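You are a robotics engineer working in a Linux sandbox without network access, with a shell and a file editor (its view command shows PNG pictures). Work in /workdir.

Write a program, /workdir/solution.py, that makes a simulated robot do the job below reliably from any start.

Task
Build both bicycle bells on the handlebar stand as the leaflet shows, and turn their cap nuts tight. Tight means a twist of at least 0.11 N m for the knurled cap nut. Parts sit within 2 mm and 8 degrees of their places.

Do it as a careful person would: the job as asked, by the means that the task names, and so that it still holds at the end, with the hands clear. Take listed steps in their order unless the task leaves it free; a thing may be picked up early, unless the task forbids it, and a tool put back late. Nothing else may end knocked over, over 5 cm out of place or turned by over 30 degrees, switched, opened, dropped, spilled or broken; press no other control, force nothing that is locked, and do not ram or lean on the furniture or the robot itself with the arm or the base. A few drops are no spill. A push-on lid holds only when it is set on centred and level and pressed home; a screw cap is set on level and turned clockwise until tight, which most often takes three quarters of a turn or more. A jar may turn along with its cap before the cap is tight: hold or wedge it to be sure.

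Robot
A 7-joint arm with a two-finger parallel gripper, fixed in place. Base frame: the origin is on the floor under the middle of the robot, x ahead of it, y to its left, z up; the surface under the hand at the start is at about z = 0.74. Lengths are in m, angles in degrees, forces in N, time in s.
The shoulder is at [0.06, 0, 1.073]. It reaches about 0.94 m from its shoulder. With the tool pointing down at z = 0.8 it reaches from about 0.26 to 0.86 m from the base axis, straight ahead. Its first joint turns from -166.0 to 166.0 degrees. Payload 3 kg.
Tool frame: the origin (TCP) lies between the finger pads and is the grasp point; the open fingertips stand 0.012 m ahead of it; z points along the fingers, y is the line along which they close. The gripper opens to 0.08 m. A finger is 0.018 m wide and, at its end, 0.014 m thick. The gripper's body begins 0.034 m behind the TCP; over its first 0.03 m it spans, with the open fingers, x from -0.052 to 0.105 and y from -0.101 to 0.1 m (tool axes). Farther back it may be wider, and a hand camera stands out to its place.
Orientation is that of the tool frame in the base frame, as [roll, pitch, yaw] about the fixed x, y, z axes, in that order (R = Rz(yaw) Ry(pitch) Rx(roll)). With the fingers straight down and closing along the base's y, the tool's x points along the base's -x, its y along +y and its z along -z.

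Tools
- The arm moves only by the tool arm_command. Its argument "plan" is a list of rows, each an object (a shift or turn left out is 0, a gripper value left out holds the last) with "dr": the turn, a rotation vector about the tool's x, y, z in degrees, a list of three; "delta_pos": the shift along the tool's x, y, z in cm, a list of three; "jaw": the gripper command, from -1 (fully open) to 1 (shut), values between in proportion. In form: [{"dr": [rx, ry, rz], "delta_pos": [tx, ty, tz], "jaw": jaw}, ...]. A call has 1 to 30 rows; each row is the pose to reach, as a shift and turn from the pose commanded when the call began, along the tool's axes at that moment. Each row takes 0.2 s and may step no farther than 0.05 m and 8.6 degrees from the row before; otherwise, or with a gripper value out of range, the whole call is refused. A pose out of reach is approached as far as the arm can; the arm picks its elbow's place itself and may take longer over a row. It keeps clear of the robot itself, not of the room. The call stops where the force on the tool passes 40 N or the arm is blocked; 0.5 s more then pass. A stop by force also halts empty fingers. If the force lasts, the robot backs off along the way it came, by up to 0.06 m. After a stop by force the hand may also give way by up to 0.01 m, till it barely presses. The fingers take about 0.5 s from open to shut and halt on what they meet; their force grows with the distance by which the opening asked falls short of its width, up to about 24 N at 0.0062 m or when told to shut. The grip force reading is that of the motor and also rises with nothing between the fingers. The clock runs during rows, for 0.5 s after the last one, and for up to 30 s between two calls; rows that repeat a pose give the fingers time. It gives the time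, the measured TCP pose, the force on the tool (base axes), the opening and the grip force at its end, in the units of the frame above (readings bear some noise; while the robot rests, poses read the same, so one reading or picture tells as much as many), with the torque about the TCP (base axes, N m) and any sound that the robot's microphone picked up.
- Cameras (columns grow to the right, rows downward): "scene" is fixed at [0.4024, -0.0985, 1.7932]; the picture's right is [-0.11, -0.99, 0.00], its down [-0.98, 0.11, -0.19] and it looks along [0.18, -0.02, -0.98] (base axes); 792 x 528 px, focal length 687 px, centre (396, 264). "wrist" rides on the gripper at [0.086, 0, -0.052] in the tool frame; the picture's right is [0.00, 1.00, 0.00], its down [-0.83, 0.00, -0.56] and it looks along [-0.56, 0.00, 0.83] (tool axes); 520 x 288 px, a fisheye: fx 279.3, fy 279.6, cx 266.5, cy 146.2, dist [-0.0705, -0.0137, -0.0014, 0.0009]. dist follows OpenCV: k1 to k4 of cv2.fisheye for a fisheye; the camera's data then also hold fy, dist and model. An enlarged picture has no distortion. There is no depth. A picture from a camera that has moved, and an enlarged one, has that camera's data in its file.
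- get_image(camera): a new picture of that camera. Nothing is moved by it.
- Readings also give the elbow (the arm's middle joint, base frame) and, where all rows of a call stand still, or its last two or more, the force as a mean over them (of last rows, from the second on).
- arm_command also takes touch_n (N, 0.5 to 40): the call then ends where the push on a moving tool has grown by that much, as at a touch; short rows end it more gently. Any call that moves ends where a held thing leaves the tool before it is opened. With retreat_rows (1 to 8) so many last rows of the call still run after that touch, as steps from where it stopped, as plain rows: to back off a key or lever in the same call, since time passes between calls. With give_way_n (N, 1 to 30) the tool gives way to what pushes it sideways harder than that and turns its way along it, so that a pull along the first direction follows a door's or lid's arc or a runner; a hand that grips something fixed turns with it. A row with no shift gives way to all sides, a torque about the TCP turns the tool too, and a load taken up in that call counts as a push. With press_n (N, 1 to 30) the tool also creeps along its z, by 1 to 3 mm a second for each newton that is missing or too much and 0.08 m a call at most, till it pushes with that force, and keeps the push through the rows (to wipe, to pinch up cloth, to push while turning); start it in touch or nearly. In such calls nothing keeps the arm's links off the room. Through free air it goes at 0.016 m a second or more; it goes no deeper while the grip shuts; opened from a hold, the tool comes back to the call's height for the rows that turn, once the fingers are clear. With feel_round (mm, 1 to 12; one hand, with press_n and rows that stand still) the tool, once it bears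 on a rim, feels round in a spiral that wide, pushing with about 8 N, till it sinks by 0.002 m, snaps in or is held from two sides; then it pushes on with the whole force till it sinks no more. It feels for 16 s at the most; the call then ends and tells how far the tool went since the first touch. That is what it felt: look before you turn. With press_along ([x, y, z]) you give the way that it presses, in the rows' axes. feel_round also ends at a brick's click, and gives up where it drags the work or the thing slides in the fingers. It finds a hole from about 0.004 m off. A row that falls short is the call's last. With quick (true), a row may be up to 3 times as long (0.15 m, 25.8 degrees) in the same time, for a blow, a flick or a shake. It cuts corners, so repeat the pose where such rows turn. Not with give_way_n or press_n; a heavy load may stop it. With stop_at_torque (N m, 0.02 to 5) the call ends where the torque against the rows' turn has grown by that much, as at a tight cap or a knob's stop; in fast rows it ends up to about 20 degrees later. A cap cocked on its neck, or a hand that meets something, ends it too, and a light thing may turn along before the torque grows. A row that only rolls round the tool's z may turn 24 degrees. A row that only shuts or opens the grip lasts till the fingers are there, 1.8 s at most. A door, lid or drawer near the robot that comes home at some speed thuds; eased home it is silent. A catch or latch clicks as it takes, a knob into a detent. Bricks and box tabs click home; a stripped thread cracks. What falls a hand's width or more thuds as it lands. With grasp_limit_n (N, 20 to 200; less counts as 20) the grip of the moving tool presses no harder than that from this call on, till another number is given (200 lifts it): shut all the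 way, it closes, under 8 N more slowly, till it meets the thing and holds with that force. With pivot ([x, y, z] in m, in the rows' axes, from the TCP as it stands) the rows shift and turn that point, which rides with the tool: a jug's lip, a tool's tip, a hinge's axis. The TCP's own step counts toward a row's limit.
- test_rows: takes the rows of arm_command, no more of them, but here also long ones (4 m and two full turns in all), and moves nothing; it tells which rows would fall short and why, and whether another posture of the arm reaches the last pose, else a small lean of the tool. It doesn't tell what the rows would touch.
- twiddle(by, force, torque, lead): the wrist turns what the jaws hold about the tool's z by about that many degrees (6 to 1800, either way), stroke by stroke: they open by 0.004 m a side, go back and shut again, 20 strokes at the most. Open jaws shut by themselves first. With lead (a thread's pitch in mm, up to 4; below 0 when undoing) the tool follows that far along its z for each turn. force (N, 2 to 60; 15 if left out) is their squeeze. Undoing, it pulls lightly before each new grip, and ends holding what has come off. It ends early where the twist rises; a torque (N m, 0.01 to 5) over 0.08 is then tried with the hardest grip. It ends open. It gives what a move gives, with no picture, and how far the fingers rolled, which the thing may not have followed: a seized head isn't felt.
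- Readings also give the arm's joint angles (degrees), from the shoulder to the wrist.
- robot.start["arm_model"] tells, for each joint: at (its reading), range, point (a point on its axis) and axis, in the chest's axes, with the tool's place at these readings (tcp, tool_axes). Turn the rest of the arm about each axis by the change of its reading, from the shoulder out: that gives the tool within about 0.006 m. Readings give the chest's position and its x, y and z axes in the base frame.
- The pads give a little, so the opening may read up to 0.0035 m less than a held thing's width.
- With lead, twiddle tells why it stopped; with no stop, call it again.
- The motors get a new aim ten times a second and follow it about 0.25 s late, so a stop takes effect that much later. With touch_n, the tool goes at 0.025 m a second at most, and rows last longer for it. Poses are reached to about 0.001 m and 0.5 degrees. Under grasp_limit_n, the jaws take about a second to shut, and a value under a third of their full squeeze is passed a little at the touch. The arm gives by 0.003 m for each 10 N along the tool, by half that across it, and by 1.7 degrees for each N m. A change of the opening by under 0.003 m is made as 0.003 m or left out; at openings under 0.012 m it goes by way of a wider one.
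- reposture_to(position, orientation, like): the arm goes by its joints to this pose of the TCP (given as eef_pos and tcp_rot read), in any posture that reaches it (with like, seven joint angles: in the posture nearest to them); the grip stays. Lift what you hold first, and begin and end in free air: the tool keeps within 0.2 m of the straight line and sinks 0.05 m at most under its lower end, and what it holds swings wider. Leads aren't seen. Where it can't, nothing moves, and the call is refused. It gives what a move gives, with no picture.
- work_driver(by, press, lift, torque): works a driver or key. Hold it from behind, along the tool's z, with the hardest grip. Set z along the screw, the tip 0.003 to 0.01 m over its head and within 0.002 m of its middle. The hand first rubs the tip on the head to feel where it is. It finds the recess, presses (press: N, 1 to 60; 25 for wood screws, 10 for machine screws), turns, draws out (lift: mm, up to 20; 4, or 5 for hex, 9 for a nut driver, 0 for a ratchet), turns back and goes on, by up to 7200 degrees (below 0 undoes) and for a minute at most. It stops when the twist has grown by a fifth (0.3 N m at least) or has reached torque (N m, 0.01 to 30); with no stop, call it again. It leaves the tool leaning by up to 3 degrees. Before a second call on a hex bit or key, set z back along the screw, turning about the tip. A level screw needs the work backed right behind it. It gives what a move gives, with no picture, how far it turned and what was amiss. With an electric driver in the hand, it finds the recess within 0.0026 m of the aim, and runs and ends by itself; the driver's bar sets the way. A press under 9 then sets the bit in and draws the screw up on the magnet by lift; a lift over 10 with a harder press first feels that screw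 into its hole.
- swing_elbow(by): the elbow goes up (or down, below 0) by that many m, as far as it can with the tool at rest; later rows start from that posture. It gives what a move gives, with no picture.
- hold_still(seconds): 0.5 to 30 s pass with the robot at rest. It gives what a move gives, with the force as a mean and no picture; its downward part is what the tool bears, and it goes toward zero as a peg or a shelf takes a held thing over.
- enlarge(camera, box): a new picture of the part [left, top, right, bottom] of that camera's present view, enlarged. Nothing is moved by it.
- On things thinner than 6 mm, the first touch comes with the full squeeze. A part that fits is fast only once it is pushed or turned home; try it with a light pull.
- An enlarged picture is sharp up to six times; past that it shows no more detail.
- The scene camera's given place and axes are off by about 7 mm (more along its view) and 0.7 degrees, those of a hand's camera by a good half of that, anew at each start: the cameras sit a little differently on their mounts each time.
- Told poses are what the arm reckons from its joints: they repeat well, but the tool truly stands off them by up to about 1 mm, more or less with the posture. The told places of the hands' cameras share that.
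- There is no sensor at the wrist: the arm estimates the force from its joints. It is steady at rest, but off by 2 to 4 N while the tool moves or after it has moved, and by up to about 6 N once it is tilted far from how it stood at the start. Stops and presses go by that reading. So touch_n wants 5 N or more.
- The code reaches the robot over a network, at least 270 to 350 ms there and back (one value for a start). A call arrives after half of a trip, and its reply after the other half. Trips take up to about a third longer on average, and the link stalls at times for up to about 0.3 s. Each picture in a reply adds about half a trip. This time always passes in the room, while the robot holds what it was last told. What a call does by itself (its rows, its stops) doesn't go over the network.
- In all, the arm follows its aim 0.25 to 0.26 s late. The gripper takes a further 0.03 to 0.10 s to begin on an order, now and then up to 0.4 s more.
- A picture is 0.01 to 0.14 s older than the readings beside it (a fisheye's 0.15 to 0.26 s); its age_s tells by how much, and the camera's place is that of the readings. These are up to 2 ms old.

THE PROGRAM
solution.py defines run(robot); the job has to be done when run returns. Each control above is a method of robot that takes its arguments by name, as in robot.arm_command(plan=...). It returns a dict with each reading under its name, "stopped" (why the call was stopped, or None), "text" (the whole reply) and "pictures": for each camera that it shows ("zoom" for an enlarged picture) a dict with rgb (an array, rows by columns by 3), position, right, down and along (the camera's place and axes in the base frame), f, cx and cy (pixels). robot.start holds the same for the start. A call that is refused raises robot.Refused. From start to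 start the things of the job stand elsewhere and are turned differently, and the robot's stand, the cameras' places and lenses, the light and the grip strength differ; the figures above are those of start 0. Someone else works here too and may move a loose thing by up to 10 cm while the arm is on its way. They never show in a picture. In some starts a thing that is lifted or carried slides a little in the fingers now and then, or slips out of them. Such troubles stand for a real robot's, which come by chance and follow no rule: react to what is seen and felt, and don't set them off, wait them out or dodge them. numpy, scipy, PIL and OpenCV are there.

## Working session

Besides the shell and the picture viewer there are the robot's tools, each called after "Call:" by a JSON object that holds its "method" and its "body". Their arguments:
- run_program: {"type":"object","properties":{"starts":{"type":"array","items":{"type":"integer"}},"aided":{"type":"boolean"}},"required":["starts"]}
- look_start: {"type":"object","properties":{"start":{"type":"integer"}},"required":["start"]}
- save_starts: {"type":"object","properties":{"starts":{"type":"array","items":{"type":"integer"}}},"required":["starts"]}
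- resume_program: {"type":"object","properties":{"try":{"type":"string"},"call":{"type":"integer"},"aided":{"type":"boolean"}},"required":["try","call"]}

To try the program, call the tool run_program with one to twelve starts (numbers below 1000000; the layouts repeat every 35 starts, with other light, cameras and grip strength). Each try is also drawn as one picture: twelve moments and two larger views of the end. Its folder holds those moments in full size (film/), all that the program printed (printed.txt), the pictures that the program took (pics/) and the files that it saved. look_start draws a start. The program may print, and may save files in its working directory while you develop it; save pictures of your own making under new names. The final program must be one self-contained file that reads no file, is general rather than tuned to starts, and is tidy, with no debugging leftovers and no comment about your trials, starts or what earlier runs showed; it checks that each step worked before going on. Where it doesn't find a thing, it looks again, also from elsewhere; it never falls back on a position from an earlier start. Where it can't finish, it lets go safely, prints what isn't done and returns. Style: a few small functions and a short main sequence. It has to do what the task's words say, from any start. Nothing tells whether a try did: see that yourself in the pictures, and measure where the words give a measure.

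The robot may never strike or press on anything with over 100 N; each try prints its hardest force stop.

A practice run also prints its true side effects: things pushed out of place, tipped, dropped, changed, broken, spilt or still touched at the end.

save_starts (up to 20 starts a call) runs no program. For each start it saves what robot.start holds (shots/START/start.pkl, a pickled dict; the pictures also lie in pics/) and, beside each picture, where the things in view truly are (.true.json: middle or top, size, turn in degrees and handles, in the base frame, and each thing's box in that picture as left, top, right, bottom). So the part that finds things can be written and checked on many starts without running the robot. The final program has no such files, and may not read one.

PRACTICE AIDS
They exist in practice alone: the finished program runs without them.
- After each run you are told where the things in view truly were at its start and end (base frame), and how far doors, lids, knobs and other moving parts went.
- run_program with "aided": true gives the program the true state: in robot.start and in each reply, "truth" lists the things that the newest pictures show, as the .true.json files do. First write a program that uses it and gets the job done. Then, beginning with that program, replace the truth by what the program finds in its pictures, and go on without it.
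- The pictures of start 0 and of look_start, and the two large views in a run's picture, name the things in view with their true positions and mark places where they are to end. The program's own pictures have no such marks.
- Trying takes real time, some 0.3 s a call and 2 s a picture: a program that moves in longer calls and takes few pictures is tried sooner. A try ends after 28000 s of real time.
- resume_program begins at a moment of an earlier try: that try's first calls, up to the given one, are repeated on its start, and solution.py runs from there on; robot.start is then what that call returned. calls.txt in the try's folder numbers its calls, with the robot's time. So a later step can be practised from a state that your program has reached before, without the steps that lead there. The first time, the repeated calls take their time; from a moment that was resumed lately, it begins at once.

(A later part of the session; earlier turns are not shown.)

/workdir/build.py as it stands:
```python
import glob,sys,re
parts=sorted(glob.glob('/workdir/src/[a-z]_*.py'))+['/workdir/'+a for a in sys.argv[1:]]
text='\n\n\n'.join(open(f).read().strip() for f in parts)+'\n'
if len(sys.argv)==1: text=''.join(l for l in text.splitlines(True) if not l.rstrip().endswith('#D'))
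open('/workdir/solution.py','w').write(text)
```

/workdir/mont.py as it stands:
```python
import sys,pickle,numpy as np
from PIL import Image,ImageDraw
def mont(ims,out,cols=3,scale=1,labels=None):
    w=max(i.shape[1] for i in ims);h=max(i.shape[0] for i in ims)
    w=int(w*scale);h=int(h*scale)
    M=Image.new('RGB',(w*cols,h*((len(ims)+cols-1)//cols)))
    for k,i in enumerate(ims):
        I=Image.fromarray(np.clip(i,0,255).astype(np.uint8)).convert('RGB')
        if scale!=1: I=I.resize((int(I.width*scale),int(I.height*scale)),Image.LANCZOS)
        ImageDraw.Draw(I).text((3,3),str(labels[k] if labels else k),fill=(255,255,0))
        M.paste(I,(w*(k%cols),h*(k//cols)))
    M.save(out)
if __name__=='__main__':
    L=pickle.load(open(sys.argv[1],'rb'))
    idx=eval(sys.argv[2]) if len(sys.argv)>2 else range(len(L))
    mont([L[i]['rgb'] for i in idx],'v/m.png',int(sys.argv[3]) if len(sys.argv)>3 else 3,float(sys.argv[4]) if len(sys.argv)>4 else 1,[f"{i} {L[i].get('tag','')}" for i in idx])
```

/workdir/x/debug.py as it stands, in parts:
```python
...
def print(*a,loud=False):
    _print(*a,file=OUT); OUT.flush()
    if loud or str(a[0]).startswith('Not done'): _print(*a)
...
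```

```bash
cd /workdir && cat src/g_eye.py src/h_room.py src/i_plan.py
```

```text
# ---------------------------------------------------------------- the hand camera

def camera_pose(picture):
    left, _, right = np.linalg.svd(np.array([picture[axis] for axis in ("right", "down", "along")]).T)
    return pose(picture["position"], left @ right)


class Shot:
    """An enlarged picture with its paints and the poses of camera and tool."""

    def __init__(self, picture, eye):
        self.smooth = cv2.GaussianBlur(np.float32(picture["rgb"]), (0, 0), 0.8)
        self.focal, self.centre = picture["f"], np.array([picture["cx"], picture["cy"]]) - 0.5
        self.told, self.fingers = camera_pose(picture), fingers(eye.arm.opening)
        self.locate(eye)
        colour = table_colour(self.smooth)
        eye.table = eye.table if colour is None else colour
        self.labels = paint_labels(self.smooth, eye.table)
        self.labels[self.silhouette(self.fingers, self.tool, MM)] = UNSEEN

    def locate(self, eye):
        self.tool = self.told @ inv(eye.told_mount)
        self.camera = self.tool @ eye.mount

    def silhouette(self, solids, where, margin=0.0):
        mask, to_camera = np.zeros(self.labels.shape, np.uint8), inv(self.camera) @ where
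        for solid in solids:
            if moved(to_camera, solid.corners)[:, 2].max() > 0.01:
                cv2.fillConvexPoly(mask, outline(self, solid, to_camera), 1, shift=4)
        reach = int(min(margin * self.focal / max(norm(to_camera[:3, 3]), 0.05), 20)) + 1
        return grow(mask, reach) > 0

    def struck_out(self, mask):
        shot = copy.copy(self)
        shot.labels = np.where(mask | self.silhouette(self.fingers, self.tool, 2.5 * MM), UNSEEN, self.labels).astype(np.uint8)
        return shot

    def without(self, solids, where):
        """The shot with all that lies within the solids' outlines struck out."""
        return self.struck_out(self.silhouette(solids, where, 2 * MM))

    def beside(self, solids, where):
        """The shot with the solids' own paints struck out, so that what lies on them remains."""
        to_camera = inv(self.camera) @ where
        drawing = painted(self, [solid for solid in solids if moved(to_camera, solid.corners)[:, 2].min() > 0.01], to_camera, 1, (0, 0), len(self.labels))
        own = [(grow(np.uint8(drawing == paint), 6) > 0) & ((self.labels == paint) | (paint == MIRROR)) for paint in range(PALE, MIRROR + 1)]
        return self.struck_out(np.any(own, axis=0))


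class Eye:
    """The hand camera: where it is told to sit on the tool, and where it is found to sit."""

    def __init__(self, arm):
        self.arm, self.lens, self.table = arm, arm.robot.start["pictures"]["wrist"], np.array([-0.245, -0.12, 4.4])
        self.told_mount = self.mount = inv(arm.tool) @ camera_pose(self.lens)
        self.mounts = []

    def take(self, point=None, span=1.0):
        """A picture that spans so many metres around a point, or the widest one."""
        lens, (rows, columns) = self.lens, self.lens["rgb"].shape[:2]
        seen = Z if point is None else moved(inv(self.arm.tool @ self.mount), point)
        at = cv2.fisheye.distortPoints((seen[:2] / max(seen[2], 0.01))[None, None], np.array(
            [[lens["f"], 0, lens["cx"]], [0, lens["fy"], lens["cy"]], [0, 0, 1.0]]), np.array(lens["dist"], float))[0, 0]
        half = np.clip(lens["f"] * np.arctan(span / 2 / norm(seen)), columns / 12, rows / 2)
        x, y = np.clip(at, (half, half / 2), (columns - half, rows - half / 2))
        box = [float(edge) for edge in (x - half, y - half / 2, x + half, y + half / 2)]
        shot = Shot(self.arm.robot.enlarge(camera="wrist", box=box)["pictures"]["zoom"], self)
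        self.mounts.append(inv(self.arm.tool) @ shot.told)
        self.arm.tool = shot.tool
        return shot

    def average_told_mount(self):
        steps = [inv(self.told_mount) @ mount for mount in self.mounts]
        self.told_mount = self.told_mount @ nudge(np.median([np.r_[step[:3, 3], rotvec(step)] for step in steps], axis=0))
# ---------------------------------------------------------------- what stands on the table

BOARD, STAND_FOOT = 10 * MM, 15.5 * MM


def grow(image, reach):
    return cv2.dilate(image, cv2.getStructuringElement(cv2.MORPH_ELLIPSE, (2 * reach + 1,) * 2))


def large_patches(mask, cells):
    _, patches, sizes, _ = cv2.connectedComponentsWithStats(cv2.morphologyEx(np.uint8(mask), cv2.MORPH_OPEN, np.ones((9, 9))))
    return (sizes[:, cv2.CC_STAT_AREA] > cells)[patches] & (patches > 0)


def depth_inside(mask):
    """How far each cell is from the mask's border."""
    return cv2.distanceTransform(np.uint8(mask), cv2.DIST_L2, 3) * MM


class Room:
    """Maps of the table, a cell to the millimetre; rows run away from the robot. Heights count from the table's top."""

    def __init__(self, frame):
        self.foot, self.frame, self.shape = frame[:3, 3], frame @ shift(0.25, -0.75), (850, 1500)
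        self.loose, self.bulky, self.built = np.zeros((3, *self.shape), np.float32)

    def cells(self, points):
        local = moved(inv(self.frame), points)
        return tuple(np.clip(np.rint(local[..., k] / MM), 0, self.shape[k] - 1).astype(np.int32) for k in (0, 1))

    def point(self, row, column, height=0.0):
        return moved(self.frame, np.stack(np.broadcast_arrays(row * MM, column * MM, height), axis=-1))

    def window(self, point, reach):
        return tuple(slice(max(int(cell) - reach, 0), min(int(cell) + reach, size)) for cell, size in zip(self.cells(point), self.shape))

    def project(self, shot, labels, height, window):
        """A picture's labels as they fall on the level at that height."""
        rows, columns = window
        to_camera = inv(shot.camera) @ self.frame @ shift(rows.start * MM, columns.start * MM, height)
        lens = np.array([[shot.focal, 0, shot.centre[0]], [0, shot.focal, shot.centre[1]], [0, 0, 1]])
        return cv2.warpPerspective(labels, lens @ (to_camera[:3, [1, 0, 3]] * (MM, MM, 1)), (columns.stop - columns.start, rows.stop - rows.start),
                                   flags=cv2.INTER_NEAREST | cv2.WARP_INVERSE_MAP, borderValue=UNSEEN)

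    def carve(self, shots, window, without=((), np.eye(4))):
        """Renews the heights of loose things: a spot is taken if no picture shows the table or a board behind it."""
        labels = [np.where(shot.silhouette(*without, 1.2 * MM), UNSEEN, cv2.medianBlur(shot.labels, 5 if shot.focal > 500 else 3))
                  .astype(np.uint8) for shot in shots]
        heights = self.loose[window]
        for height in np.array([1, 4, 7, 10, 13, 16, 20, 24, 28, 33]) * MM:
            seen = np.array([self.project(shot, label, height, window) for shot, label in zip(shots, labels)])
            if height < 2 * MM:
                heights[np.sum([self.project(shot, shot.labels, height, window) != UNSEEN for shot in shots], axis=0) >= 2] = 0
            free = ((seen == TABLE) | ((seen == WOOD) & (height > BOARD + MM))).any(axis=0)
            taken = ~free & ((seen != UNSEEN).sum(axis=0) >= (1 if height < BOARD + MM else 2))
            heights[taken] = np.maximum(heights[taken], height)

    def survey(self, shots):
        """Renews all maps from wide pictures. Cloth counts as a low mound, and all beyond the table top as a slope."""
        whole = tuple(slice(0, size) for size in self.shape)
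        seen = np.array([self.project(shot, shot.labels, 0.0, whole) for shot in shots])
        self.table = (seen == TABLE).any(axis=0)
        cloth = ndimage.binary_fill_holes(large_patches(np.isin(seen, (ORANGE, RED)).any(axis=0) & ~self.table, 7000))
        top = ndimage.binary_fill_holes(large_patches(self.table | (seen == WOOD).any(axis=0) | cloth | (self.built > 0), 100000))
        rows, columns = np.indices(self.shape)
        far = norm(self.point(rows, columns) - self.foot, axis=2) > 0.62
        self.bulky = np.maximum(np.minimum(3 * depth_inside(~top & far), 0.6), np.minimum(0.6 * depth_inside(cloth), 0.05))
        self.loose[:] = 0
        self.carve(shots, whole)
        self.loose *= top & ~cloth
        seen = np.array([self.project(shot, shot.labels, BOARD, whole)[::2, ::2] for shot in shots])
        inner = (depth_inside(top) > 0.025) & (depth_inside(~cloth) > 0.006)
        share = inner[::2, ::2] / np.maximum((seen != UNSEEN).sum(axis=0), 1)
        self.paints = {paint: np.float32((seen == paint).sum(axis=0) * share) for paint in (PALE, DARK, BLUE, RED, YELLOW)}
        self.refresh()

    def build(self, solids, where):
        """Renews the heights of the stand and of what is fitted to it."""
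        self.built[:] = 0
        for corners in sorted((moved(where, solid.corners) for solid in solids), key=lambda corners: corners[:, 2].max()):
            cv2.fillConvexPoly(self.built, cv2.convexHull(np.stack(self.cells(corners)[::-1], axis=1)), corners[:, 2].max() - self.foot[2])
        self.refresh()

    def refresh(self):
        heights = np.maximum(np.maximum(self.loose, self.bulky), self.built)
        self.fine, self.coarse = grow(heights, 1), grow(heights, 10)

    def gaps(self, points, coarse=False):
        """How far points are above whatever is under them."""
        return points[..., 2] - self.frame[2, 3] - (self.coarse if coarse else self.fine)[self.cells(points)]

    def settled(self, kind, where):
        """The part's pose, moved onto the table, a board or the stand's foot if it is seen nearly there."""
        lowest = moved(where, kind.corners)[:, 2].min() - self.foot[2]
        under = self.built[self.cells(moved(where, kind.middle))]
        gap = lowest - STAND_FOOT if under else min(lowest, lowest - BOARD, key=abs)
        return raised(where, -gap) if abs(gap) < 3.5 * MM else where

    def sightings(self, kind):
        """Places where the paints are as they would be with such a part, the likeliest first."""
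        reach = int(0.3 * kind.size / MM) + 2
        disc = np.float32(cv2.getStructuringElement(cv2.MORPH_ELLIPSE, (2 * reach + 1,) * 2)) * 4
        areas = {paint: cv2.filter2D(share, -1, disc) for paint, share in self.paints.items()}
        likeness = 1 - sum(abs(area - kind.paints.get(paint, 0)) for paint, area in areas.items()) / (
            sum(areas.values()) + sum(kind.paints.values()))
        density = cv2.GaussianBlur(sum(self.paints[paint] for paint in kind.paints), (0, 0), reach / 2.5)
        rows, columns = np.nonzero((density == grow(density, reach)) & (likeness > 0.25))
        order = np.argsort(-likeness[rows, columns])
        return list(self.point(2 * rows[order], 2 * columns[order], BOARD))

    def forget(self, point, reach):
        """Strikes the paints around a point off the survey."""
        for share in self.paints.values():
            cv2.circle(share, tuple(int(cell) // 2 for cell in self.cells(point)[::-1]), int(reach / MM / 2), 0, -1)
# ---------------------------------------------------------------- choosing poses for the hand

SLACK = 6 * MM
TIPS = np.array([(-9, 0, 12.4), (9, 0, 12.4)])
Grasp = collections.namedtuple("Grasp", "cost tool held grip")


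def grid(*axes):
    return np.array(list(itertools.product(*axes)), float)


def finger_points(opening):
    """Points on the fingers, including the way that they close."""
    tips = grid(np.linspace(-9, 9, 7), np.linspace(-1.5, 14, 6), [12.4])
    shanks = [(x, y + (y > 0) * max(-0.7 * z - 3, 0), z) for x, y, z in grid((-9, 9), (0, 7, 14), (8, 4, 0, -6, -12, -22))]
    shanks += [(0, 14 + max(-0.7 * z - 3, 0), z) for z in (4, -4, -12, -22)]
    points = np.vstack([tips, shanks]) * MM + Y * opening / 2
    return np.vstack([points, points * (1, -1, 1)])


BODY = MM * np.vstack([
    grid((-20, 0, 20), np.linspace(-101, 101, 13), [-34]), grid((-33, 33), np.linspace(-101, 101, 13), (-46, -75, -100)),
    grid([-52.4], np.linspace(-45, 45, 7), (-46, -70, -100)), grid((50, 68), np.linspace(-45, 45, 7), [-48]),
    grid((84, 100), np.linspace(-45, 45, 7), [-54]), grid([105], np.linspace(-45, 45, 7), (-62, -85, -105))])
UNDERSIDE = np.array([-Z] + [moved(turn(Z, yaw) @ turn(Y, lean), -Z) for yaw in range(0, 360, 30) for lean in (30, 65)])


def spread_over(tools, points):
    return np.einsum("nij,pj->npi", tools[:, :3, :3], points, optimize=True) + tools[:, None, :3, 3]


def intrusion(gaps, margin):
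    """A cost for points that come closer than the margin to what is under them."""
    depths = np.maximum(margin - gaps, 0) / MM
    return 3 * np.minimum(depths.max(axis=1), 2) + 0.3 * depths.max(axis=1) + 0.05 * (depths > 1).sum(axis=1)


def centred(held):
    """Whether a held part's axis is the tool's, so that turning the wrist turns it on the spot."""
    return angle(held[:3, 2], -Z) < 3.5 and norm(held[:2, 3]) < 1.1 * MM


class Planner:
    """Rates poses of the hand by reach and by room; a cost of about 6 or more means that something is in the way."""

    def __init__(self, joints, room):
        self.joints, self.room = joints, room

    def crowding(self, tools, opening, margin=0.0):
        return (intrusion(self.room.gaps(spread_over(tools, finger_points(opening)), coarse=margin > 0), 0.7 * MM + margin)
                + intrusion(self.room.gaps(spread_over(tools, BODY), coarse=True), 2 * MM + margin))

    def wrist_crowding(self, angles):
        tools, axes, points = self.joints.chain(angles)
        balls = np.stack([tools[:, :3, 3] - 0.14 * tools[:, :3, 2], tools[:, :3, 3] - 0.22 * tools[:, :3, 2],
                          points[:, 5] + 0.05 * axes[:, 5], points[:, 5] - 0.05 * axes[:, 5], points[:, 5] - 0.1 * axes[:, 4]], axis=1)
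        return intrusion(self.room.gaps((balls[:, :, None] + 0.06 * UNDERSIDE).reshape(len(angles), -1, 3), coarse=True), 3 * MM)

    def strain(self, tools):
        angles, strain = self.joints.solve(tools)
        return strain + 2 * self.wrist_crowding(angles)

    def way_is_free(self, start, end, opening, load):
        """Whether a move by the joints keeps the hand and the points that it carries off everything."""
        angles = start + np.linspace(0, 1, int(abs(end - start).max() / 2) + 3)[:, None] * (end - start)
        tools = self.joints.chain(angles)[0]
        gaps = self.room.gaps(spread_over(tools, np.vstack([finger_points(opening), BODY, load])), coarse=True)
        return gaps.min() > 8 * MM + min(abs(end - start).max(), 60) * 0.3 * MM and not self.wrist_crowding(angles).any()

    def viewpoints(self, point, mount, near, distance=0.137):
        """Two tool poses from which the camera sees the point from clearly different sides."""
        azimuth = bearing(point - self.joints.shoulder)
        choices = grid((0, 0.04), (0, 15, 30), range(-180, 180, 15))
        tools = np.array([self.joints.facing(azimuth, 0, 0, lean) @ turn(Z, yaw) for _, lean, yaw in choices])
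        rays = tools[:, :3, :3] @ mount[:3, 2]
        tools[:, :3, 3] = point - rays * (distance + choices[:, :1]) - tools[:, :3, :3] @ mount[:3, 3]
        sight = point - rays[:, None] * np.arange(0.035, 0.13, 0.004)[:, None]
        cost = (self.strain(tools) + self.crowding(tools, FULLY_OPEN, 0.015) + 0.3 * intrusion(self.room.gaps(sight), 0.008)
                + choices[:, 0] * 15 + choices[:, 1] / 25 + abs(choices[:, 2]) / 300 + 4 * (rays[:, 2] > -0.55))
        cost += np.array([angle(tool[:3, 0], near[:3, 0]) for tool in tools]) / 300
        apart = np.degrees(np.arccos(np.clip(rays @ rays.T, -1, 1)))
        pairs = cost[:, None] * 1.01 + cost + np.maximum(45 - apart, 0) / 8
        chosen = np.unravel_index(pairs.argmin(), pairs.shape)
        return tools[[index for index in chosen if cost[index] < 20]]

    def grasps(self, kind, lying):
        """For each direction from which the part can be taken, the best grasp."""
        found, offsets = [], grid((0, -2, 2, -4, 4, -5.5, 5.5, -7, 7), [0], (2, 4, 6, 7, 8, 9, 10, 11)) * MM
        level = 0 if kind.turns else bearing(lying[2, :2])
        for grip in kind.grips:
            patch = grid(np.linspace(-1, 1, 3) * grip.half_x, [0], np.linspace(-1, 1, 7) * grip.half_z) * MM
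            for yaw, pitch in grid(grip.yaws, range(-180, 180, 4)):
                tool = lying @ shift(*np.array(grip.centre) * MM) @ turn(Z, level + yaw) @ DOWN @ turn(Y, pitch)
                if abs(tool[2, 1]) > 0.45 or not -45 < np.degrees(np.arctan2(tool[2, 0], -tool[2, 2])) < 62:
                    continue
                on_pad = (moved(turn(Y, -pitch), patch) + offsets[:, None]) / MM
                inside = np.clip(np.minimum(9 - abs(on_pad[..., 0]), 8 - abs(on_pad[..., 2] - 4)) / 1.5, 0, 1)
                cost = 8 * (1 - inside.mean(axis=1)) ** 2 + ((offsets / (12 * MM, 1, 16 * MM)) ** 2).sum(axis=1) + 3 * tool[2, 1] ** 2
                if grip.floor is not None and abs(pitch) <= 36:
                    tips = grip.centre[2] + (moved(DOWN @ turn(Y, pitch), TIPS - offsets[:, None] / MM))[..., 2]
                    cost += 2 * np.maximum(grip.floor - tips.min(axis=1), 0)
                if kind is NUT and pitch == 0:
                    cost += 20 * (offsets[:, 0] != 0)
                cost += np.maximum(self.room.foot[2] + 0.5 * MM - moved(tool, TIPS * MM - offsets[:, None])[..., 2].min(axis=1), 0) * 3 / MM
                best = np.argsort(cost)[:24]
                tools = np.array([tool @ shift(*-offset) for offset in offsets[best]])
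                cost = cost[best] + self.crowding(tools, grip.width * MM + SLACK)
                found.append(Grasp(cost.min(), tools[cost.argmin()], inv(tools[cost.argmin()]) @ lying, grip))
        strain = self.strain(np.array([grasp.tool for grasp in found]))
        return [grasp._replace(cost=grasp.cost + extra) for grasp, extra in zip(found, strain) if extra < np.inf]

    def seating(self, kind, held, width, seat):
        """The cost of putting a held part on its seat, and the best turn for it there."""
        seats = np.array([seat @ turn(Z, yaw) for yaw in np.arange(0, 360, 360 / (kind.turns or 24))])
        tools, pitch = seats @ inv(held), angle(held[:3, 2], -Z)
        cost = self.crowding(tools, width + SLACK) + self.strain(tools) + (pitch / 20) ** 2
        cost += np.array([angle(tool[:3, 0], self.joints.shoulder - seat[:3, 3]) for tool in tools]) / 400
        if kind is LEVER:
            cost += 1.5 * (held[0, 0] < 0)
        if kind is NUT:
            cost += 30 * (not centred(held))
        return cost.min(), seats[cost.argmin()]

    def release(self, kind, held, width):
        """The cost of letting a held part go as upright as can be, and the tool's pose for it over the origin."""
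        leans = np.arange(-48, 66, 1.5)
        downs = np.c_[-np.sin(np.radians(leans)), 0 * leans, np.cos(np.radians(leans))]
        part = (moved(held, kind.corners) @ downs.T).max(axis=0) + 0.5 * MM
        heights = np.max([part, (finger_points(width) @ downs.T).max(axis=0) + MM, (BODY @ downs.T).max(axis=0) + 2.5 * MM], axis=0)
        tilts = np.degrees(np.arccos(np.clip(-downs @ held[:3, 2], -1, 1)))
        cost = np.interp(tilts, (0, 25, 50, 94, 108, 180), (0, 2.5, 11, 14, 30, 45)) + ((heights - part) / MM) ** 2 / 25 + abs(leans) / 100
        tool = DOWN @ turn(Y, leans[cost.argmin()])
        return cost.min(), shift(*-moved(tool @ held, kind.middle)[:2], heights[cost.argmin()]) @ tool

    def choose_grasp(self, kind, lying, seat, failed):
        """The best grasp, and whether it leads straight to the seat. Grasps like those that failed cost more."""
        options, grasps = [], self.grasps(kind, lying)
        grasps = sorted(((grasp.cost + sum(4 for tool in failed if norm((tool - grasp.tool)[:3, 2]) < 0.3 and
                                           abs(tool[:3, 1] @ grasp.tool[:3, 1]) > 0.9), grasp) for grasp in grasps),
                        key=lambda item: item[0] + (angle(item[1].held[:3, 2], -Z) / 20) ** 2)
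        for cost, grasp in [item for item in grasps if item[1].grip.floor is not None][:40]:
            options.append((cost + self.seating(kind, grasp.held, grasp.grip.width * MM, seat)[0], grasp, True))
        for cost, grasp in grasps[:300]:
            options.append((cost + 7 + self.release(kind, grasp.held, grasp.grip.width * MM)[0], grasp, False))
        return min(options, key=lambda option: option[0], default=(0, None, False))

    def free_spot(self, kind, held, width, near):
        """A tool pose for letting a held part go on a clear patch of the table."""
        clear = depth_inside(self.room.table & (self.room.fine < 5 * MM))[::20, ::20]
        rows, columns = np.nonzero(clear > 0.025)
        spots = self.room.point(20 * rows, 20 * columns)
        cost = (np.maximum(0.075 - clear[rows, columns], 0) * 80 + norm(spots - near, axis=1) * 2
                + abs(norm((spots - self.joints.shoulder)[:, :2], axis=1) - 0.58) * 12)
        best, release = np.argsort(cost)[:25], self.release(kind, held, width)[1]
        tools = np.array([shift(*spot) @ turn(Z, yaw) @ release for spot in spots[best] for yaw in range(0, 360, 30)])
        return tools[(np.repeat(cost[best], 12) + self.crowding(tools, width + 2 * SLACK) + 2 * self.strain(tools)).argmin()]
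```

```bash
cd /workdir && cat src/j_work.py src/k_job.py src/z_run.py
```

```text
# ---------------------------------------------------------------- getting about and finding things

NOTHING = np.zeros((0, 3))


class Scout:
    """Moves the hand about over the table and finds the stand and the parts."""

    def __init__(self, robot):
        self.arm = Arm(robot)
        self.eye, self.joints, self.load = Eye(self.arm), self.arm.joints, NOTHING
        self.bells = [Kind("bell", solids, {}, []) for solids in BELL_BASES]
        self.stand = self.room = self.planner = self.overviews = None

    def fixed(self):
        """The stand with all that is fitted to it, and its pose."""
        return STAND + self.bells[0].solids + self.bells[1].solids, self.stand

    def go(self, target):
        """Goes to a pose in free air by the lowest way that is clear."""
        for floor in self.room.frame[2, 3] + np.array([0, 0.06, 0.09, 0.12, 0.15, 0.18, 0.22, 0.26, 0.32]):
            ends = [self.lifted(tool, floor) for tool in (self.arm.tool, target)]
            angles, strain = self.joints.solve(ends)
            start = self.arm.angles if ends[0] is self.arm.tool or strain[0] == np.inf else angles[0]
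            if strain[1] < np.inf and self.planner.way_is_free(start, angles[1], max(self.arm.opening, 0.02), self.load):
                return ((ends[0] is self.arm.tool or self.arm.move(ends[0], 0.1)) and self.arm.travel(ends[1])
                        and (ends[1] is target or self.arm.move(target, 0.1)))
        print("  NO WAY to", target[:3, 3])  #D
        return False

    def lifted(self, tool, floor):
        """The pose brought up to the floor; high and far out it is also drawn in, to stay in reach."""
        if tool[2, 3] >= floor:
            return tool
        outward = (tool[:3, 3] - self.joints.shoulder) * (1, 1, 0)
        pull = np.clip(floor - self.room.frame[2, 3] - 0.15, 0, max(norm(outward) - 0.6, 0))
        return shift(*-pull * outward / norm(outward)) @ raised(tool, floor - tool[2, 3])

    def overview(self, azimuth, radius=0.62, lean=-24):
        target = self.joints.facing(azimuth, radius, 1.09, lean)
        self.go(target) if self.planner else self.arm.travel(target)
        return self.eye.take()

    def spot_stand(self, offsets):
        """The stand's rough pose; the search begins where the scene camera points."""
        scene, level = camera_pose(self.arm.robot.start["pictures"]["scene"]), 0.74
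        azimuth = bearing(scene[:3, 3] + scene[:3, 2] * (level - scene[2, 3]) / scene[2, 2] - self.joints.shoulder)
        results = []
        for offset in offsets:
            shot = self.overview(azimuth + offset)
            guess = self.joints.facing(azimuth + offset, 0.63, level + WHOLE_STAND.middle[2])[:3, 3]
            for _, where in paint_search(WHOLE_STAND, [shot], guess, [turn(Z, yaw) for yaw in range(0, 180, 5)], 0.2)[:2]:
                eye = shot.camera[:3, 3]
                middle = moved(where, WHOLE_STAND.middle)
                where = shift(*(middle - eye) * (guess - middle)[2] / (middle - eye)[2]) @ where
                for half_turn in (0, 180):
                    start = where @ turn(Z, half_turn)
                    x, _ = fit([(shot, WHOLE_STAND.solids, ())], lambda x: [inv(shot.camera) @ start @ nudge([*x[:3], 0, 0, x[3]])],
                               [0.01, 0.01, 0.002, 0.1], (12, 8, 6, 4, 3))
                    found = start @ nudge([*x[:3], 0, 0, x[3]])
                    inside = abs(pixels(shot, moved(inv(shot.camera) @ found, WHOLE_STAND.corners)) - 260).max() < 260
                    results.append((paint_agreement(WHOLE_STAND, shot, found) - 0.3 * (not inside), found))
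            print("stand", [round(float(r[0]), 2) for r in results])  #D
            if max(result[0] for result in results) > 0.5:
                break
        return max(results, key=lambda result: result[0])[1]

    def calibrate(self, stand):
        """Fits the camera's mount and the stand's pose to pictures of both bell plates and of the fingers."""
        azimuth, shots, finger_shots = bearing(stand[:3, 3] - self.joints.shoulder), [], []
        for bell, yaws in zip(BELLS, ((-75, 0, 75), (100, 25, -50))):
            for yaw, opening in zip(yaws, (0.024, 0.044, 0.064)):
                middle = moved(stand @ bell, 0.02 * Z)
                self.arm.travel(shift(*middle + 0.075 * Z) @ turn(Z, azimuth + yaw) @ DOWN)
                self.arm.set_jaws(opening)
                shots.append(self.eye.take(middle, 0.1))
                if bell is BELLS[0]:
                    finger_shots.append(self.eye.take(self.arm.tool[:3, 3], opening + 0.035))
        self.eye.average_told_mount()
        mount = self.eye.told_mount
        for shot in shots + finger_shots:
            shot.locate(self.eye)
        hands = [(shot, shot.fingers, ()) for shot in finger_shots]
        x, _ = fit(hands, lambda x: [inv(mount @ shift(*x))] * len(hands), [0.005] * 3, (6, 5, 4, 3, 2, 1.5, 1))
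        mount, results = mount @ shift(*x), []
        for where in (stand, stand @ turn(Z, 180)):
            scenes = [(shot, WHOLE_STAND.solids, [(shot.fingers, inv(where) @ shot.tool)]) for shot in shots]
            x, _ = fit(scenes, lambda x: [inv(shot.tool @ mount) @ where @ nudge(x) for shot in shots],
                       [0.01, 0.01, 0.003, 1e-4, 1e-4, 0.03], (8, 6, 4, 3, 2))
            where = where @ nudge(x)
            x, share = fit(scenes + hands, lambda x: [inv(shot.tool @ mount @ nudge(x[:6])) @ where @ nudge(x[6:]) for shot in shots]
                           + [inv(mount @ nudge(x[:6]))] * len(hands), [0.002] * 3 + [0.007] * 3 + [0.003] * 3 + [0.001, 0.001, 0.01], (2, 1.5, 1, 0.7, 0.5))
            results.append((share, mount @ nudge(x[:6]), where @ nudge(x[6:])))
        print("calibration", [round(float(r[0]), 2) for r in results])  #D
        share, self.eye.mount, self.stand = max(results, key=lambda result: result[0])
        return share

    def set_up(self):
        """Finds the stand and maps the table around it."""
        self.planner = None
        if not any(self.calibrate(self.spot_stand(offsets)) > 0.2 for offsets in ((0, -16, 16, -32, 32), (8, -8, 24, -24))):
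            return False
        self.room = Room(shift(*self.joints.shoulder[:2], self.stand[2, 3]) @ turn(Z, bearing(self.stand[:3, 3] - self.joints.shoulder)))
        self.room.build(*self.fixed())
        self.arm.move(raised(self.arm.tool, 0.06))
        self.survey()
        self.planner = Planner(self.joints, self.room)
        return True

    def survey(self, offset=0, radius=0.6):
        self.arm.set_jaws(FULLY_OPEN)
        middle = bearing(self.room.frame[:3, 0])
        sweep = np.arange(-36, 37, 12) * (1 if bearing(self.arm.tool[:3, 3] - self.joints.shoulder) < middle else -1)
        self.overviews = [self.overview(middle + offset + azimuth, radius, lean).without(*self.fixed())
                          for azimuth, lean in zip(sweep, itertools.cycle((-8, -32)))]
        self.room.survey(self.overviews)

    def sightings(self, kind):
        """Places where the survey may show such a part, the likeliest first."""
        def likeness(spot):
            shot = min(self.overviews, key=lambda shot: angle(spot - shot.camera[:3, 3], shot.camera[:3, 2] - Z))
            return paint_agreement(kind, shot, paint_search(kind, [shot], spot, orientations(kind)[::3], 0.02)[0][1])
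        return sorted(self.room.sightings(kind)[:8], key=likeness, reverse=True)[:4]

    def examine(self, kind, guess):
        """Looks closely for a part near the guess. Returns its pose, or None."""
        for _ in range(3):
            shots = [self.eye.take(guess, kind.size + 0.07)
                     for view in self.planner.viewpoints(guess, self.eye.mount, self.arm.tool) if self.go(view)]
            if len(shots) < 2:
                return None
            near = [self.fixed()] if self.room.built[self.room.window(guess, 50)].any() else []
            where, share, agreement = find_pose(kind, [shot.beside(*self.fixed()) for shot in shots], guess, near)
            middle = moved(where, kind.middle)
            say(self, "examine", kind.name, guess, "share %.2f agree %.2f tilt %.0f" % (share, agreement, tilt(where)), middle)  #D
            if agreement < 0.25 or share < 0.1 or abs(middle - guess).max() > 0.07:
                return None
            if norm(middle - guess) < 0.025:
                break
            guess = middle
        if share < 0.28 or agreement < 0.4:
            return None
        self.room.carve([shot.without(*self.fixed()) for shot in shots], self.room.window(guess, 75), (kind.solids, where))
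        self.room.refresh()
        return where

    def guesses(self, kind, hints):
        """Where to look for a part: the hints, the survey's sightings, then on the stand and in surveys from elsewhere."""
        yield from hints
        yield from self.sightings(kind)[:2]
        for count, view in enumerate(((0, 0.6), (6, 0.68), (-6, 0.5))):
            self.survey(*view)
            yield from self.sightings(kind)
            if count == 0:
                spots = [(x, y, 0.02) for x in (-0.08, -0.027, 0.027, 0.08) for y in (-0.03, 0.03)] + [bell[:3, 3] + 0.01 * Z for bell in BELLS]
                yield from moved(self.stand, spots)

    def find(self, kind, hints):
        return next((where for where in (self.examine(kind, guess) for guess in self.guesses(kind, hints)) if where is not None), None)
# ---------------------------------------------------------------- building

# Each part's place over its bell's plate, and the height of the top of the pin that it goes on.
POST = 35.6 * MM
SEATS = {LEVER: (LEVER_SEAT, 9.2 * MM), GEAR: (GEAR_SEAT, 8.7 * MM), STRIKER: (shift(z=5.2 * MM), POST),
         SPACER: (shift(z=13.3 * MM), POST), **{dome: (shift(z=7 * MM), POST) for dome in DOMES}, NUT: (shift(z=32.4 * MM), POST)}
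THREAD, PITCH = 4 * MM, 0.8
TOUCH = 6
TIGHT, TIGHTER = 0.14, 0.2


class Hand(Scout):
    """Takes parts and lets them go. While it holds one, held is the part's pose in the tool's axes."""

    kind = held = None
    width = FULLY_OPEN

    def holds(self):
        return self.arm.jaw == 1 and self.width - 4.5 * MM < self.arm.opening < self.width + 2.5 * MM

    def spot(self):
        return moved(self.arm.tool @ self.held, self.kind.middle)

    def let_go(self, slack=SLACK):
        """Opens the fingers and draws them up."""
        self.arm.set_jaws(self.width + slack)
        self.load = NOTHING
        self.arm.move(raised(self.arm.tool, 0.03), 0.05)

    def look_in_hand(self, blockers=()):
        """Measures how the part sits between the pads, and tells whether it is seen there."""
        before = self.held  #D
        self.held, share = held_pose(self.kind, self.eye.take(self.spot(), self.kind.size + 0.025), self.held, blockers)
        say(self, " in hand share %.2f" % share, (moved(self.held, self.kind.middle) - moved(before, self.kind.middle)) / MM, np.degrees(rotvec(self.held @ inv(before))))  #D
        self.load = moved(self.held, self.kind.corners[::3])
        return share > 0.28

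    def pick(self, kind, lying, grasp):
        """Takes a part and lifts it."""
        self.kind, self.width, self.held = kind, grasp.grip.width * MM, grasp.held
        way_up = Z - grasp.tool[:3, 1] * grasp.tool[2, 1]
        self.arm.set_jaws(self.width + SLACK)
        if not self.go(shift(*0.035 * way_up) @ lying @ inv(grasp.held)):
            return False
        shot = self.eye.take(moved(lying, kind.middle), kind.size + 0.02)
        before = lying  #D
        lying, share = refine(kind, [shot], lying, (2, 1.5, 1, 0.7, 0.5), (2, 0.5, 1), [self.fixed()])
        say(self, " pre-grasp share %.2f" % share, (lying - before)[:3, 3] / MM)  #D
        tool = lying @ inv(grasp.held)
        if share < 0.25 or not self.arm.move(shift(*0.018 * way_up) @ tool, 0.06):
            return False
        self.arm.move(tool, 0.015, touch_n=TOUCH)
        say(self, " down miss", (self.arm.tool - tool)[:3, 3] / MM, "F", self.arm.reply["wrist_force"])  #D
        if norm((self.arm.tool - tool)[:3, 3]) < 2.5 * MM:
            self.arm.set_jaws(0)
            held = inv(self.arm.tool) @ lying
            self.held = shift(y=-moved(held, np.array(grasp.grip.centre) * MM)[1]) @ held
            say(self, " gripped %.1f" % (self.arm.opening / MM), "F", self.arm.reply["wrist_force"])  #D
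        if not (self.holds() and self.arm.move(raised(self.arm.tool, 0.04), 0.025, touch_n=2 * TOUCH) and self.holds()):
            self.let_go()
            return False
        self.room.forget(moved(lying, kind.middle), kind.size / 2)
        return True

    def set_down(self):
        """Lets a held part go, as upright as can be, on a free patch of the table. Returns where it was last held."""
        if self.holds():
            tool = self.planner.free_spot(self.kind, self.held, self.width, self.arm.tool[:3, 3])
            if self.go(raised(tool, 0.04)) and self.arm.move(raised(tool, 0.012), 0.06):
                self.arm.move(tool, 0.012, touch_n=TOUCH)
            say(self, " set down miss", (self.arm.tool - tool)[:3, 3] / MM, "tilt %.0f" % tilt(self.arm.tool @ self.held))  #D
        spot, dropped = self.spot(), not self.holds()
        self.let_go(2 * SLACK)
        if dropped:
            self.survey()
            return sorted(self.sightings(self.kind)[:2], key=lambda sighting: norm(sighting - spot))
        return [spot]


class Builder(Hand):
    """Fits the parts to the bells; side 0 is the left bell."""

    stand_lost = False

    def seat(self, kind, side):
        return self.stand @ BELLS[side] @ SEATS[kind][0]

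    def look_at_bell(self, side, blockers=()):
        """Brings the stand's pose up to date by a picture of one bell, and returns the picture."""
        bell, middle = self.bells[side], moved(self.stand @ BELLS[side], 0.012 * Z)
        shot = self.eye.take(middle, 0.09)
        where, share = refine(bell, [shot], self.stand, (2, 1.5, 1, 0.7, 0.5), (2, 0.7, 0.3), blockers)
        if share < 0.4:
            wide = refine(bell, [shot], self.stand, (9, 7, 5, 4, 3, 2, 1.5, 1, 0.7, 0.5), (6, 1, 2), blockers, Z)
            where, share = max((where, share), wide, key=lambda result: result[1])
        say(self, " bell share %.2f" % share, (where @ BELLS[side] - self.stand @ BELLS[side])[:3, 3] / MM)  #D
        self.stand_lost = share < 0.25
        if not self.stand_lost:
            self.stand = shift(*middle) @ swing(where[:3, 2], Z) @ shift(*-middle) @ where
        return shot

    def aim(self, side, height):
        """Brings the held part so high over its seat. Returns the tool's pose for the seat, or None."""
        for _ in range(3):
            cost, goal = self.planner.seating(self.kind, self.held, self.width, self.seat(self.kind, side))
            say(self, " seating cost %.1f" % cost)  #D
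            if not (cost < 14 and self.go(raised(goal, height) @ inv(self.held)) and self.holds() and self.look_in_hand([self.fixed()])):
                return None
            goal = inv(self.stand) @ goal
            self.look_at_bell(side, [(self.kind.solids, self.arm.tool @ self.held)])
            tool = self.stand @ goal @ inv(self.held)
            if self.stand_lost or (self.kind is NUT and not centred(self.held)):
                return None
            if norm(rotvec(inv(tool) @ self.arm.tool)) < 0.06 and norm((tool - self.arm.tool)[:2, 3]) < 2.5 * MM:
                return tool
        return None

    def insert(self, side):
        """Sets the held part on its pin and tells whether it went down to its seat."""
        seat, pin_top = SEATS[self.kind]
        depth = pin_top - seat[2, 3]
        for _ in range(3):
            tool = self.aim(side, depth + 8 * MM)
            if tool is None or not self.arm.move(raised(tool, depth + 3 * MM), 0.03):
                return False

            def short():
                return self.arm.tool[2, 3] - tool[2, 3] > min(0.4 * depth, 2.5 * MM)
            self.arm.move(raised(tool, -MM), 0.01, touch_n=TOUCH)
            say(self, " insert miss", (self.arm.tool - tool)[:3, 3] / MM, "F", self.arm.reply["wrist_force"], bool(self.arm.reply["stopped"]))  #D
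            if self.holds() and short():
                self.arm.rows([np.zeros(6)] * 3, press_n=9, feel_round=3, press_along=list(-self.arm.tool[2, :3]))
                say(self, " felt miss", (self.arm.tool - tool)[:3, 3] / MM, "F", self.arm.reply["wrist_force"])  #D
            if not (self.holds() and short()):
                return self.holds()
            self.arm.move(raised(self.arm.tool, tool[2, 3] + depth + 8 * MM - self.arm.tool[2, 3]), 0.02)
        return False

    def twiddle(self, side, by, torque):
        """Turns the nut with the hand upright over the post; tells whether the twist rose to that torque."""
        if self.arm.opening > self.width + 3 * MM:
            grip = moved(self.stand @ BELLS[side], 43 * MM * Z)
            self.arm.move(shift(*grip) @ turn(Z, bearing(-self.arm.tool[:3, 0])) @ DOWN, 0.02)
        self.arm.note(self.arm.robot.twiddle(by=by, force=15, torque=torque, lead=PITCH * np.sign(by)))
        self.arm.jaw = 1.0 if self.arm.opening < self.width + 2.5 * MM else 1 - 2 * self.arm.opening / FULLY_OPEN
        say(self, " twiddle", by, torque, self.arm.reply["fingers rolled"], self.arm.reply["stopped"], "z %.1f" % ((inv(self.stand @ BELLS[side]) @ self.arm.tool)[2, 3] / MM))  #D
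        return "rose" in (self.arm.reply["stopped"] or "")

    def tighten(self, side):
        """Runs the nut down its thread and turns it tight, then a little more."""
        tight = any(self.twiddle(side, by, TIGHT) for by in (400, 1300, 1300, 600, 600))
        if tight:
            self.twiddle(side, 200, TIGHTER)
        return tight

    def seated(self, kind, side):
        """Whether the part just let go is seen on its seat; if so, it becomes a part of the bell."""
        def seat():
            return raised(self.seat(kind, side), -THREAD * (kind is NUT))
        shot = self.look_at_bell(side, [(kind.solids, seat())])
        where, share = max((refine(kind, [shot], trial, (3, 2, 1.5, 1, 0.7, 0.5), (0.3, 3, 5), [self.fixed()], Z)
                            for trial in tooth_turns(kind, seat())), key=lambda result: result[1])
        off = inv(seat()) @ where
        say(self, " seated share %.2f" % share, off[:3, 3] / MM, np.degrees(rotvec(off)))  #D
        if share < 0.33 or not in_place(kind, off):
            return False
        self.add(kind, side, seat() @ turn(Z, bearing(off[:3, 0])))
        return True

    def add(self, kind, side, where):
        self.bells[side] = Kind("bell", self.bells[side].solids + placed(kind.solids, inv(self.stand) @ where), {}, [])
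        self.room.build(*self.fixed())

    def fit_held(self, side):
        """Puts the held part on the bell and checks it. A nut that isn't both down and tight is taken off again."""
        if not self.insert(side):
            return False
        tight, grip = self.kind is not NUT or self.tighten(side), self.arm.tool
        self.let_go()
        if tight and self.seated(self.kind, side):
            return True
        if self.kind is NUT and self.arm.move(grip, 0.02, touch_n=TOUCH):
            any(self.twiddle(side, -1500, 0.3) or self.holds() for _ in range(2))
            self.arm.move(raised(self.arm.tool, 0.02), 0.02, touch_n=2 * TOUCH)
        return False

    def mount(self, kind, side):
        """Gets one part onto a bell: turns it over where needed, and finds it anew after whatever goes wrong."""
        hints, failed = [], []
        for _ in range(14):
            lying = self.find(kind, hints)
            if lying is None:
                return False
            if kind is not NUT and in_place(kind, inv(self.seat(kind, side)) @ lying):
                self.add(kind, side, lying)
                return True
            cost, grasp, direct = self.planner.choose_grasp(kind, self.room.settled(kind, lying), self.seat(kind, side), failed)
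            if grasp is None:
                return False
            say(self, " grasp cost %.1f own %.1f" % (cost, grasp.cost), direct, "w %.0f lean %.0f pitch %.0f" % (grasp.grip.width, 180 - tilt(grasp.tool), angle(grasp.held[:3, 2], -Z)), moved(grasp.held, np.array(grasp.grip.centre) * MM) / MM)  #D
            if not self.pick(kind, lying, grasp):
                hints, failed = [moved(lying, kind.middle)], failed + [grasp.tool]
            elif self.look_in_hand() and direct and self.fit_held(side):
                return True
            elif self.arm.jaw < 1:
                hints, failed = [moved(self.seat(kind, side), kind.middle)], []
            else:
                hints, failed = self.set_down(), []
            if self.stand_lost:
                self.arm.move(raised(self.arm.tool, 0.1))
                self.stand_lost = not self.set_up()
        return False


def in_place(kind, off):
    """Whether a part with this pose in its seat's axes sits well."""
    period = 360 / kind.turns if kind.turns else 1
    yaw = abs((bearing(off[:3, 0]) + period / 2) % period - period / 2)
    return norm(off[:3, 3]) < 1.7 * MM and tilt(off) < 6 and yaw < 6
def run(robot):
    builder = Builder(robot)
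    pairs = [[LEVER] * 2, [GEAR] * 2, [STRIKER] * 2, [SPACER] * 2, DOMES, [NUT] * 2]
    todo = [(kind, side) for pair in pairs for side, kind in enumerate(pair)]
    try:
        if builder.set_up():
            while todo and builder.mount(*todo[0]):
                todo.pop(0)
    except robot.Refused as refusal:
        print("The robot refused a call:", refusal)
        if builder.holds():
            builder.set_down()
    builder.arm.move(raised(builder.arm.tool, 0.08))
    if todo:
        print("Not done:", ", ".join(f"{kind.name} of the {('left', 'right')[side]} bell" for kind, side in todo))
```

View /workdir/v/m.png

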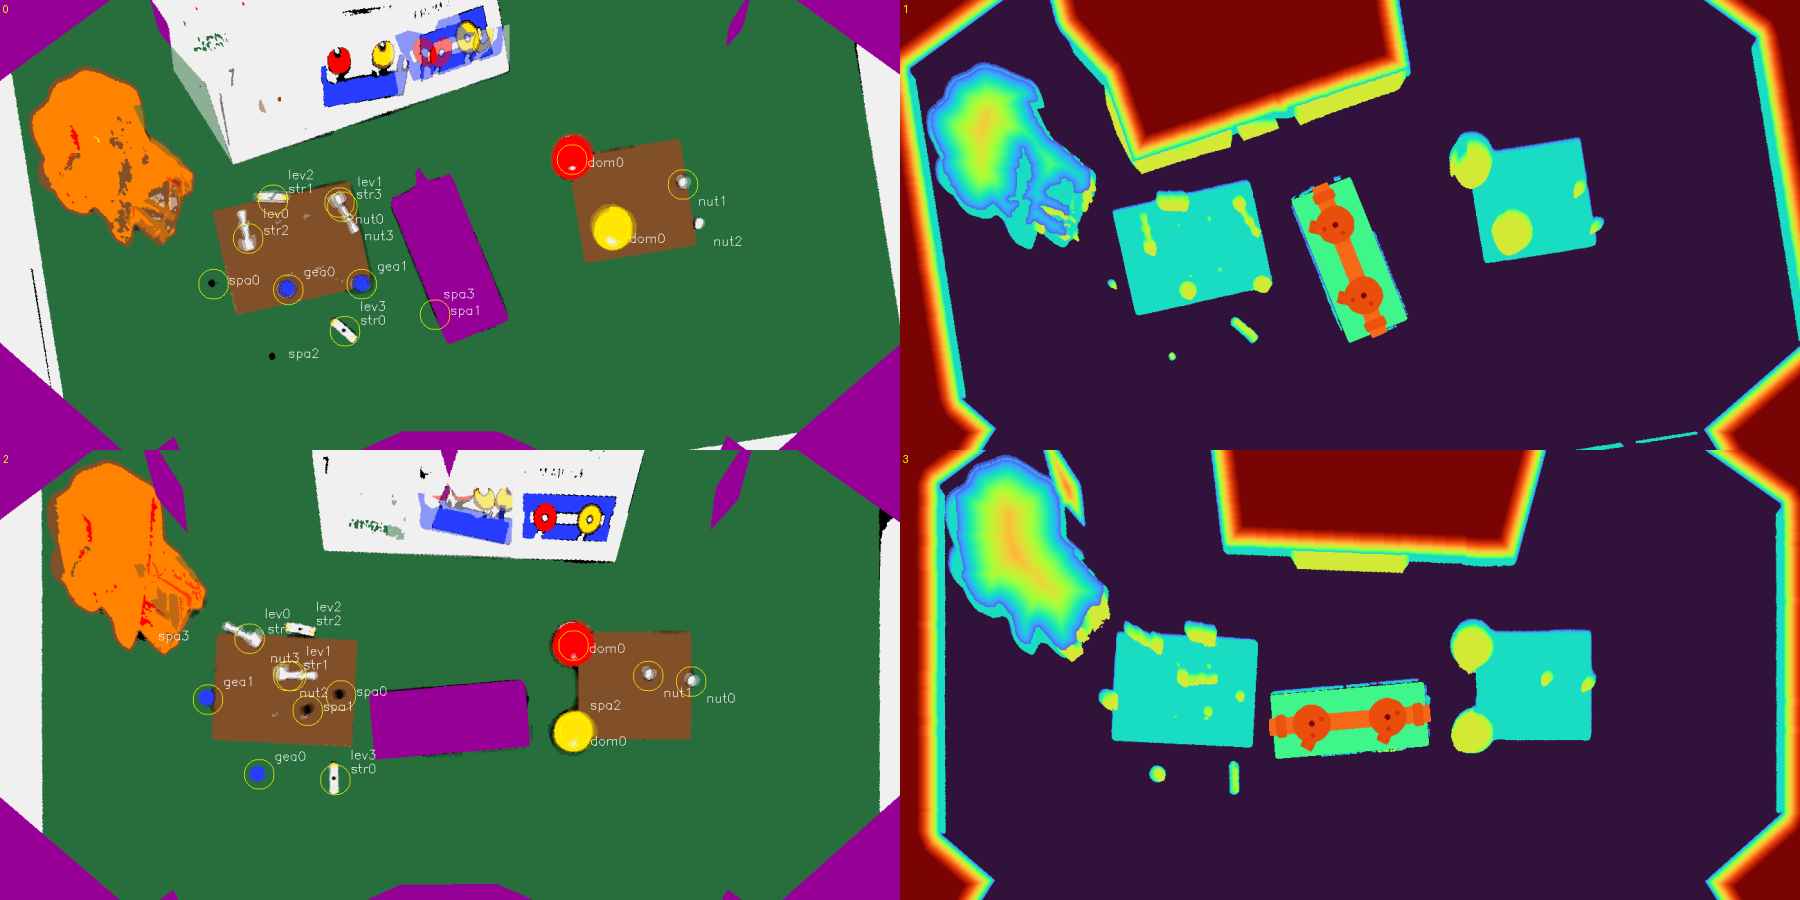

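```bash
cd /workdir && cat t_room.py dev.py && python build.py x/debug.py && python -c "
import ast;ast.parse(open('solution.py').read());print('ok')" && ls runs | tail -8
```

```text
from dev import *
ims=[]
for n in sys.argv[1:]:
    n,*u=n.split(':'); b=builder(n,upto=int(u[0]) if u else None); room=b.room
    whole=tuple(slice(0,s) for s in room.shape)
    seen=np.array([room.project(s,s.labels,.005,whole) for s in b.overviews]); pic=np.zeros((*room.shape,3)); cnt=np.zeros(room.shape)
    for l in seen: pic+=PAL[l]*(l!=UNSEEN)[...,None]; cnt+=l!=UNSEEN
    pic=np.uint8(pic/np.maximum(cnt,1)[...,None]); pic[cnt==0]=(150,0,150)
    pic=np.ascontiguousarray(pic[::-1,::-1]); t=time.time()
    for m,k in enumerate((LEVER,GEAR,STRIKER,SPACER,*DOMES,NUT)):
        for j,g in enumerate(b.sightings(k)):
            r,c=room.cells(g); cv2.circle(pic,(1500-int(c),850-int(r)),22,(255,255,0),1) if j<2 else 0; cv2.putText(pic,k.name.split()[-1][:3]+str(j),(1500-int(c)+22,850-int(r)-30+10*m),0,.6,(255,255,255),1)
    print('sightings',time.time()-t)
    ims+=[cv2.resize(pic[130:780,100:1400],(900,450),interpolation=cv2.INTER_AREA),cv2.resize(np.ascontiguousarray(hcol(room.fine))[130:780,100:1400],(900,450),interpolation=cv2.INTER_AREA)]
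mont(ims,'v/m.png',2)
import glob,pickle,sys,time
def say(*a): print(*a[1:])
for f in sorted(glob.glob('/workdir/src/[a-z]_*.py')): exec(compile(open(f).read(),f,'exec'))
from mont import mont
class OShot:
    def __init__(s,p,mount=np.eye(4)):
        s.rgb=p['rgb']; s.smooth=cv2.GaussianBlur(np.float32(p['rgb']),(0,0),.8); s.focal=p['f']; s.centre=np.array([p['cx'],p['cy']])-.5
        U,_,V=np.linalg.svd(np.array([p['right'],p['down'],p['along']]).T)
        s.told=pose(p['position'],U@V); s.camera=s.told@mount; s.tool=pose(p['tcp'][0],p['tcp'][1]); s.p=p; s.opening=p['grip']
def overlay(shot,items,k=1,crop=None):
    im=cv2.resize(np.ascontiguousarray(shot.rgb),None,fx=k,fy=k,interpolation=cv2.INTER_CUBIC)
    allp=[]
    for solids,T,bl in items:
        P,_=visible_edges(solids,T,bl); u=(pixels(shot,moved(T,P))+.5)*k-.5; allp.append(u)
        for q in u: cv2.circle(im,(int(q[0]*16),int(q[1]*16)),12,(255,0,255),-1,cv2.LINE_AA,4)
    if crop:
        u=np.concatenate(allp); c=((u.min(0)+u.max(0))/2); h=int((u.max(0)-u.min(0)).max()/2+12*k)
        im=cv2.resize(cv2.getRectSubPix(im,(2*h,2*h),tuple(map(float,c))),(crop,crop),interpolation=cv2.INTER_AREA)
    return im
class Lazy(dict):
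    def __missing__(s,k):
        if k=='rgb': return cv2.imdecode(s['jpg'],1)
        raise KeyError(k)
def load(n): return [Lazy(p) for p in pickle.load(open(f'/workdir/runs/{n}/log.pkl','rb'))]
np.set_printoptions(precision=3,suppress=True,linewidth=160)
def dress(s,table):
    s.fingers=fingers(s.opening); s.labels=paint_labels(s.smooth,table)
    for f in s.fingers: cv2.fillConvexPoly(s.labels,outline(s,f,inv(s.camera)@s.tool),UNSEEN,shift=4)
    return s
PAL=np.array([(40,110,60),(240,240,240),(0,0,0),(40,60,255),(255,0,0),(255,230,0),(0,255,255),(130,80,40),(255,130,0),(150,0,150)],np.uint8)
KN={'thumb lever':LEVER,'bell gear':GEAR,'bell striker':STRIKER,'bell spacer':SPACER,'red bell dome':DOMES[0],'brass bell dome':DOMES[1],'knurled cap nut':NUT}
KINDS={k.name:k for k in (LEVER,GEAR,STRIKER,SPACER,DOMES[0],DOMES[1],NUT,WHOLE_STAND)}
KINDS['bell']=Kind('bell',BELL_BASES[0]+BELL_BASES[1],{},[])
class NS:
    def __init__(s,**k): s.__dict__.update(k)
def shot_of(p,last=None):
    q=last or p
    s=Shot(p,NS(arm=NS(opening=p['grip']),table=p['table'],told_mount=q['told_mount'],mount=q['mount'])); s.rgb=p['rgb']; s.p=p
    return s
def extra(n): return pickle.load(open(f'/workdir/runs/{n}/extra.pkl','rb'))
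def hcol(h):
    return cv2.applyColorMap(np.uint8(np.clip(np.sqrt(np.maximum(h,0)/.1),0,1)*255),cv2.COLORMAP_TURBO)[::-1,::-1,::-1]
def show(L,idx,out='v/m.png',cols=5,size=320,crop=True):
    ims=[]
    for i in idx:
        s=shot_of(L[i]); it=[(KINDS[f[0]].solids,inv(f[4])@f[2],[(s.fingers,inv(f[2])@s.tool)]) for f in L[i]['fits']]
        ims.append(overlay(s,it,2,size) if it and crop else cv2.resize(overlay(s,it,2),(size,size),interpolation=cv2.INTER_AREA))
    mont(ims,out,cols,1,[f"{i} t{L[i]['t']:.0f} "+' '.join('%.2f'%f[3] for f in L[i]['fits']) for i in idx])
def builder(n,L=None,upto=None):
    """offline Builder with the first survey of a run"""
    L=L or load(n); E=extra(n); b=Builder.__new__(Builder); b.stand=E['stand']; b.bells=[Kind('bell',s,{},[]) for s in BELL_BASES]
    b.room=Room(E['room']['frame']@inv(shift(.25,-.75))); b.room.build(*b.fixed()); b.joints=Joints(E['start']); b.load=NOTHING
    idx=[i for i,p in enumerate(L[:upto or 24]) if abs(p['f']-497)<8 and i>8 and p['tcp'][0][2]>1][-7:]
    b.overviews=[shot_of(L[i]).without(*b.fixed()) for i in idx]; b.room.survey(b.overviews); b.planner=Planner(b.joints,b.room); return b
ok
009_start4
010_start0
010_start21
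010_start3
011_start12
012_start13
012_start19
013_start19
```

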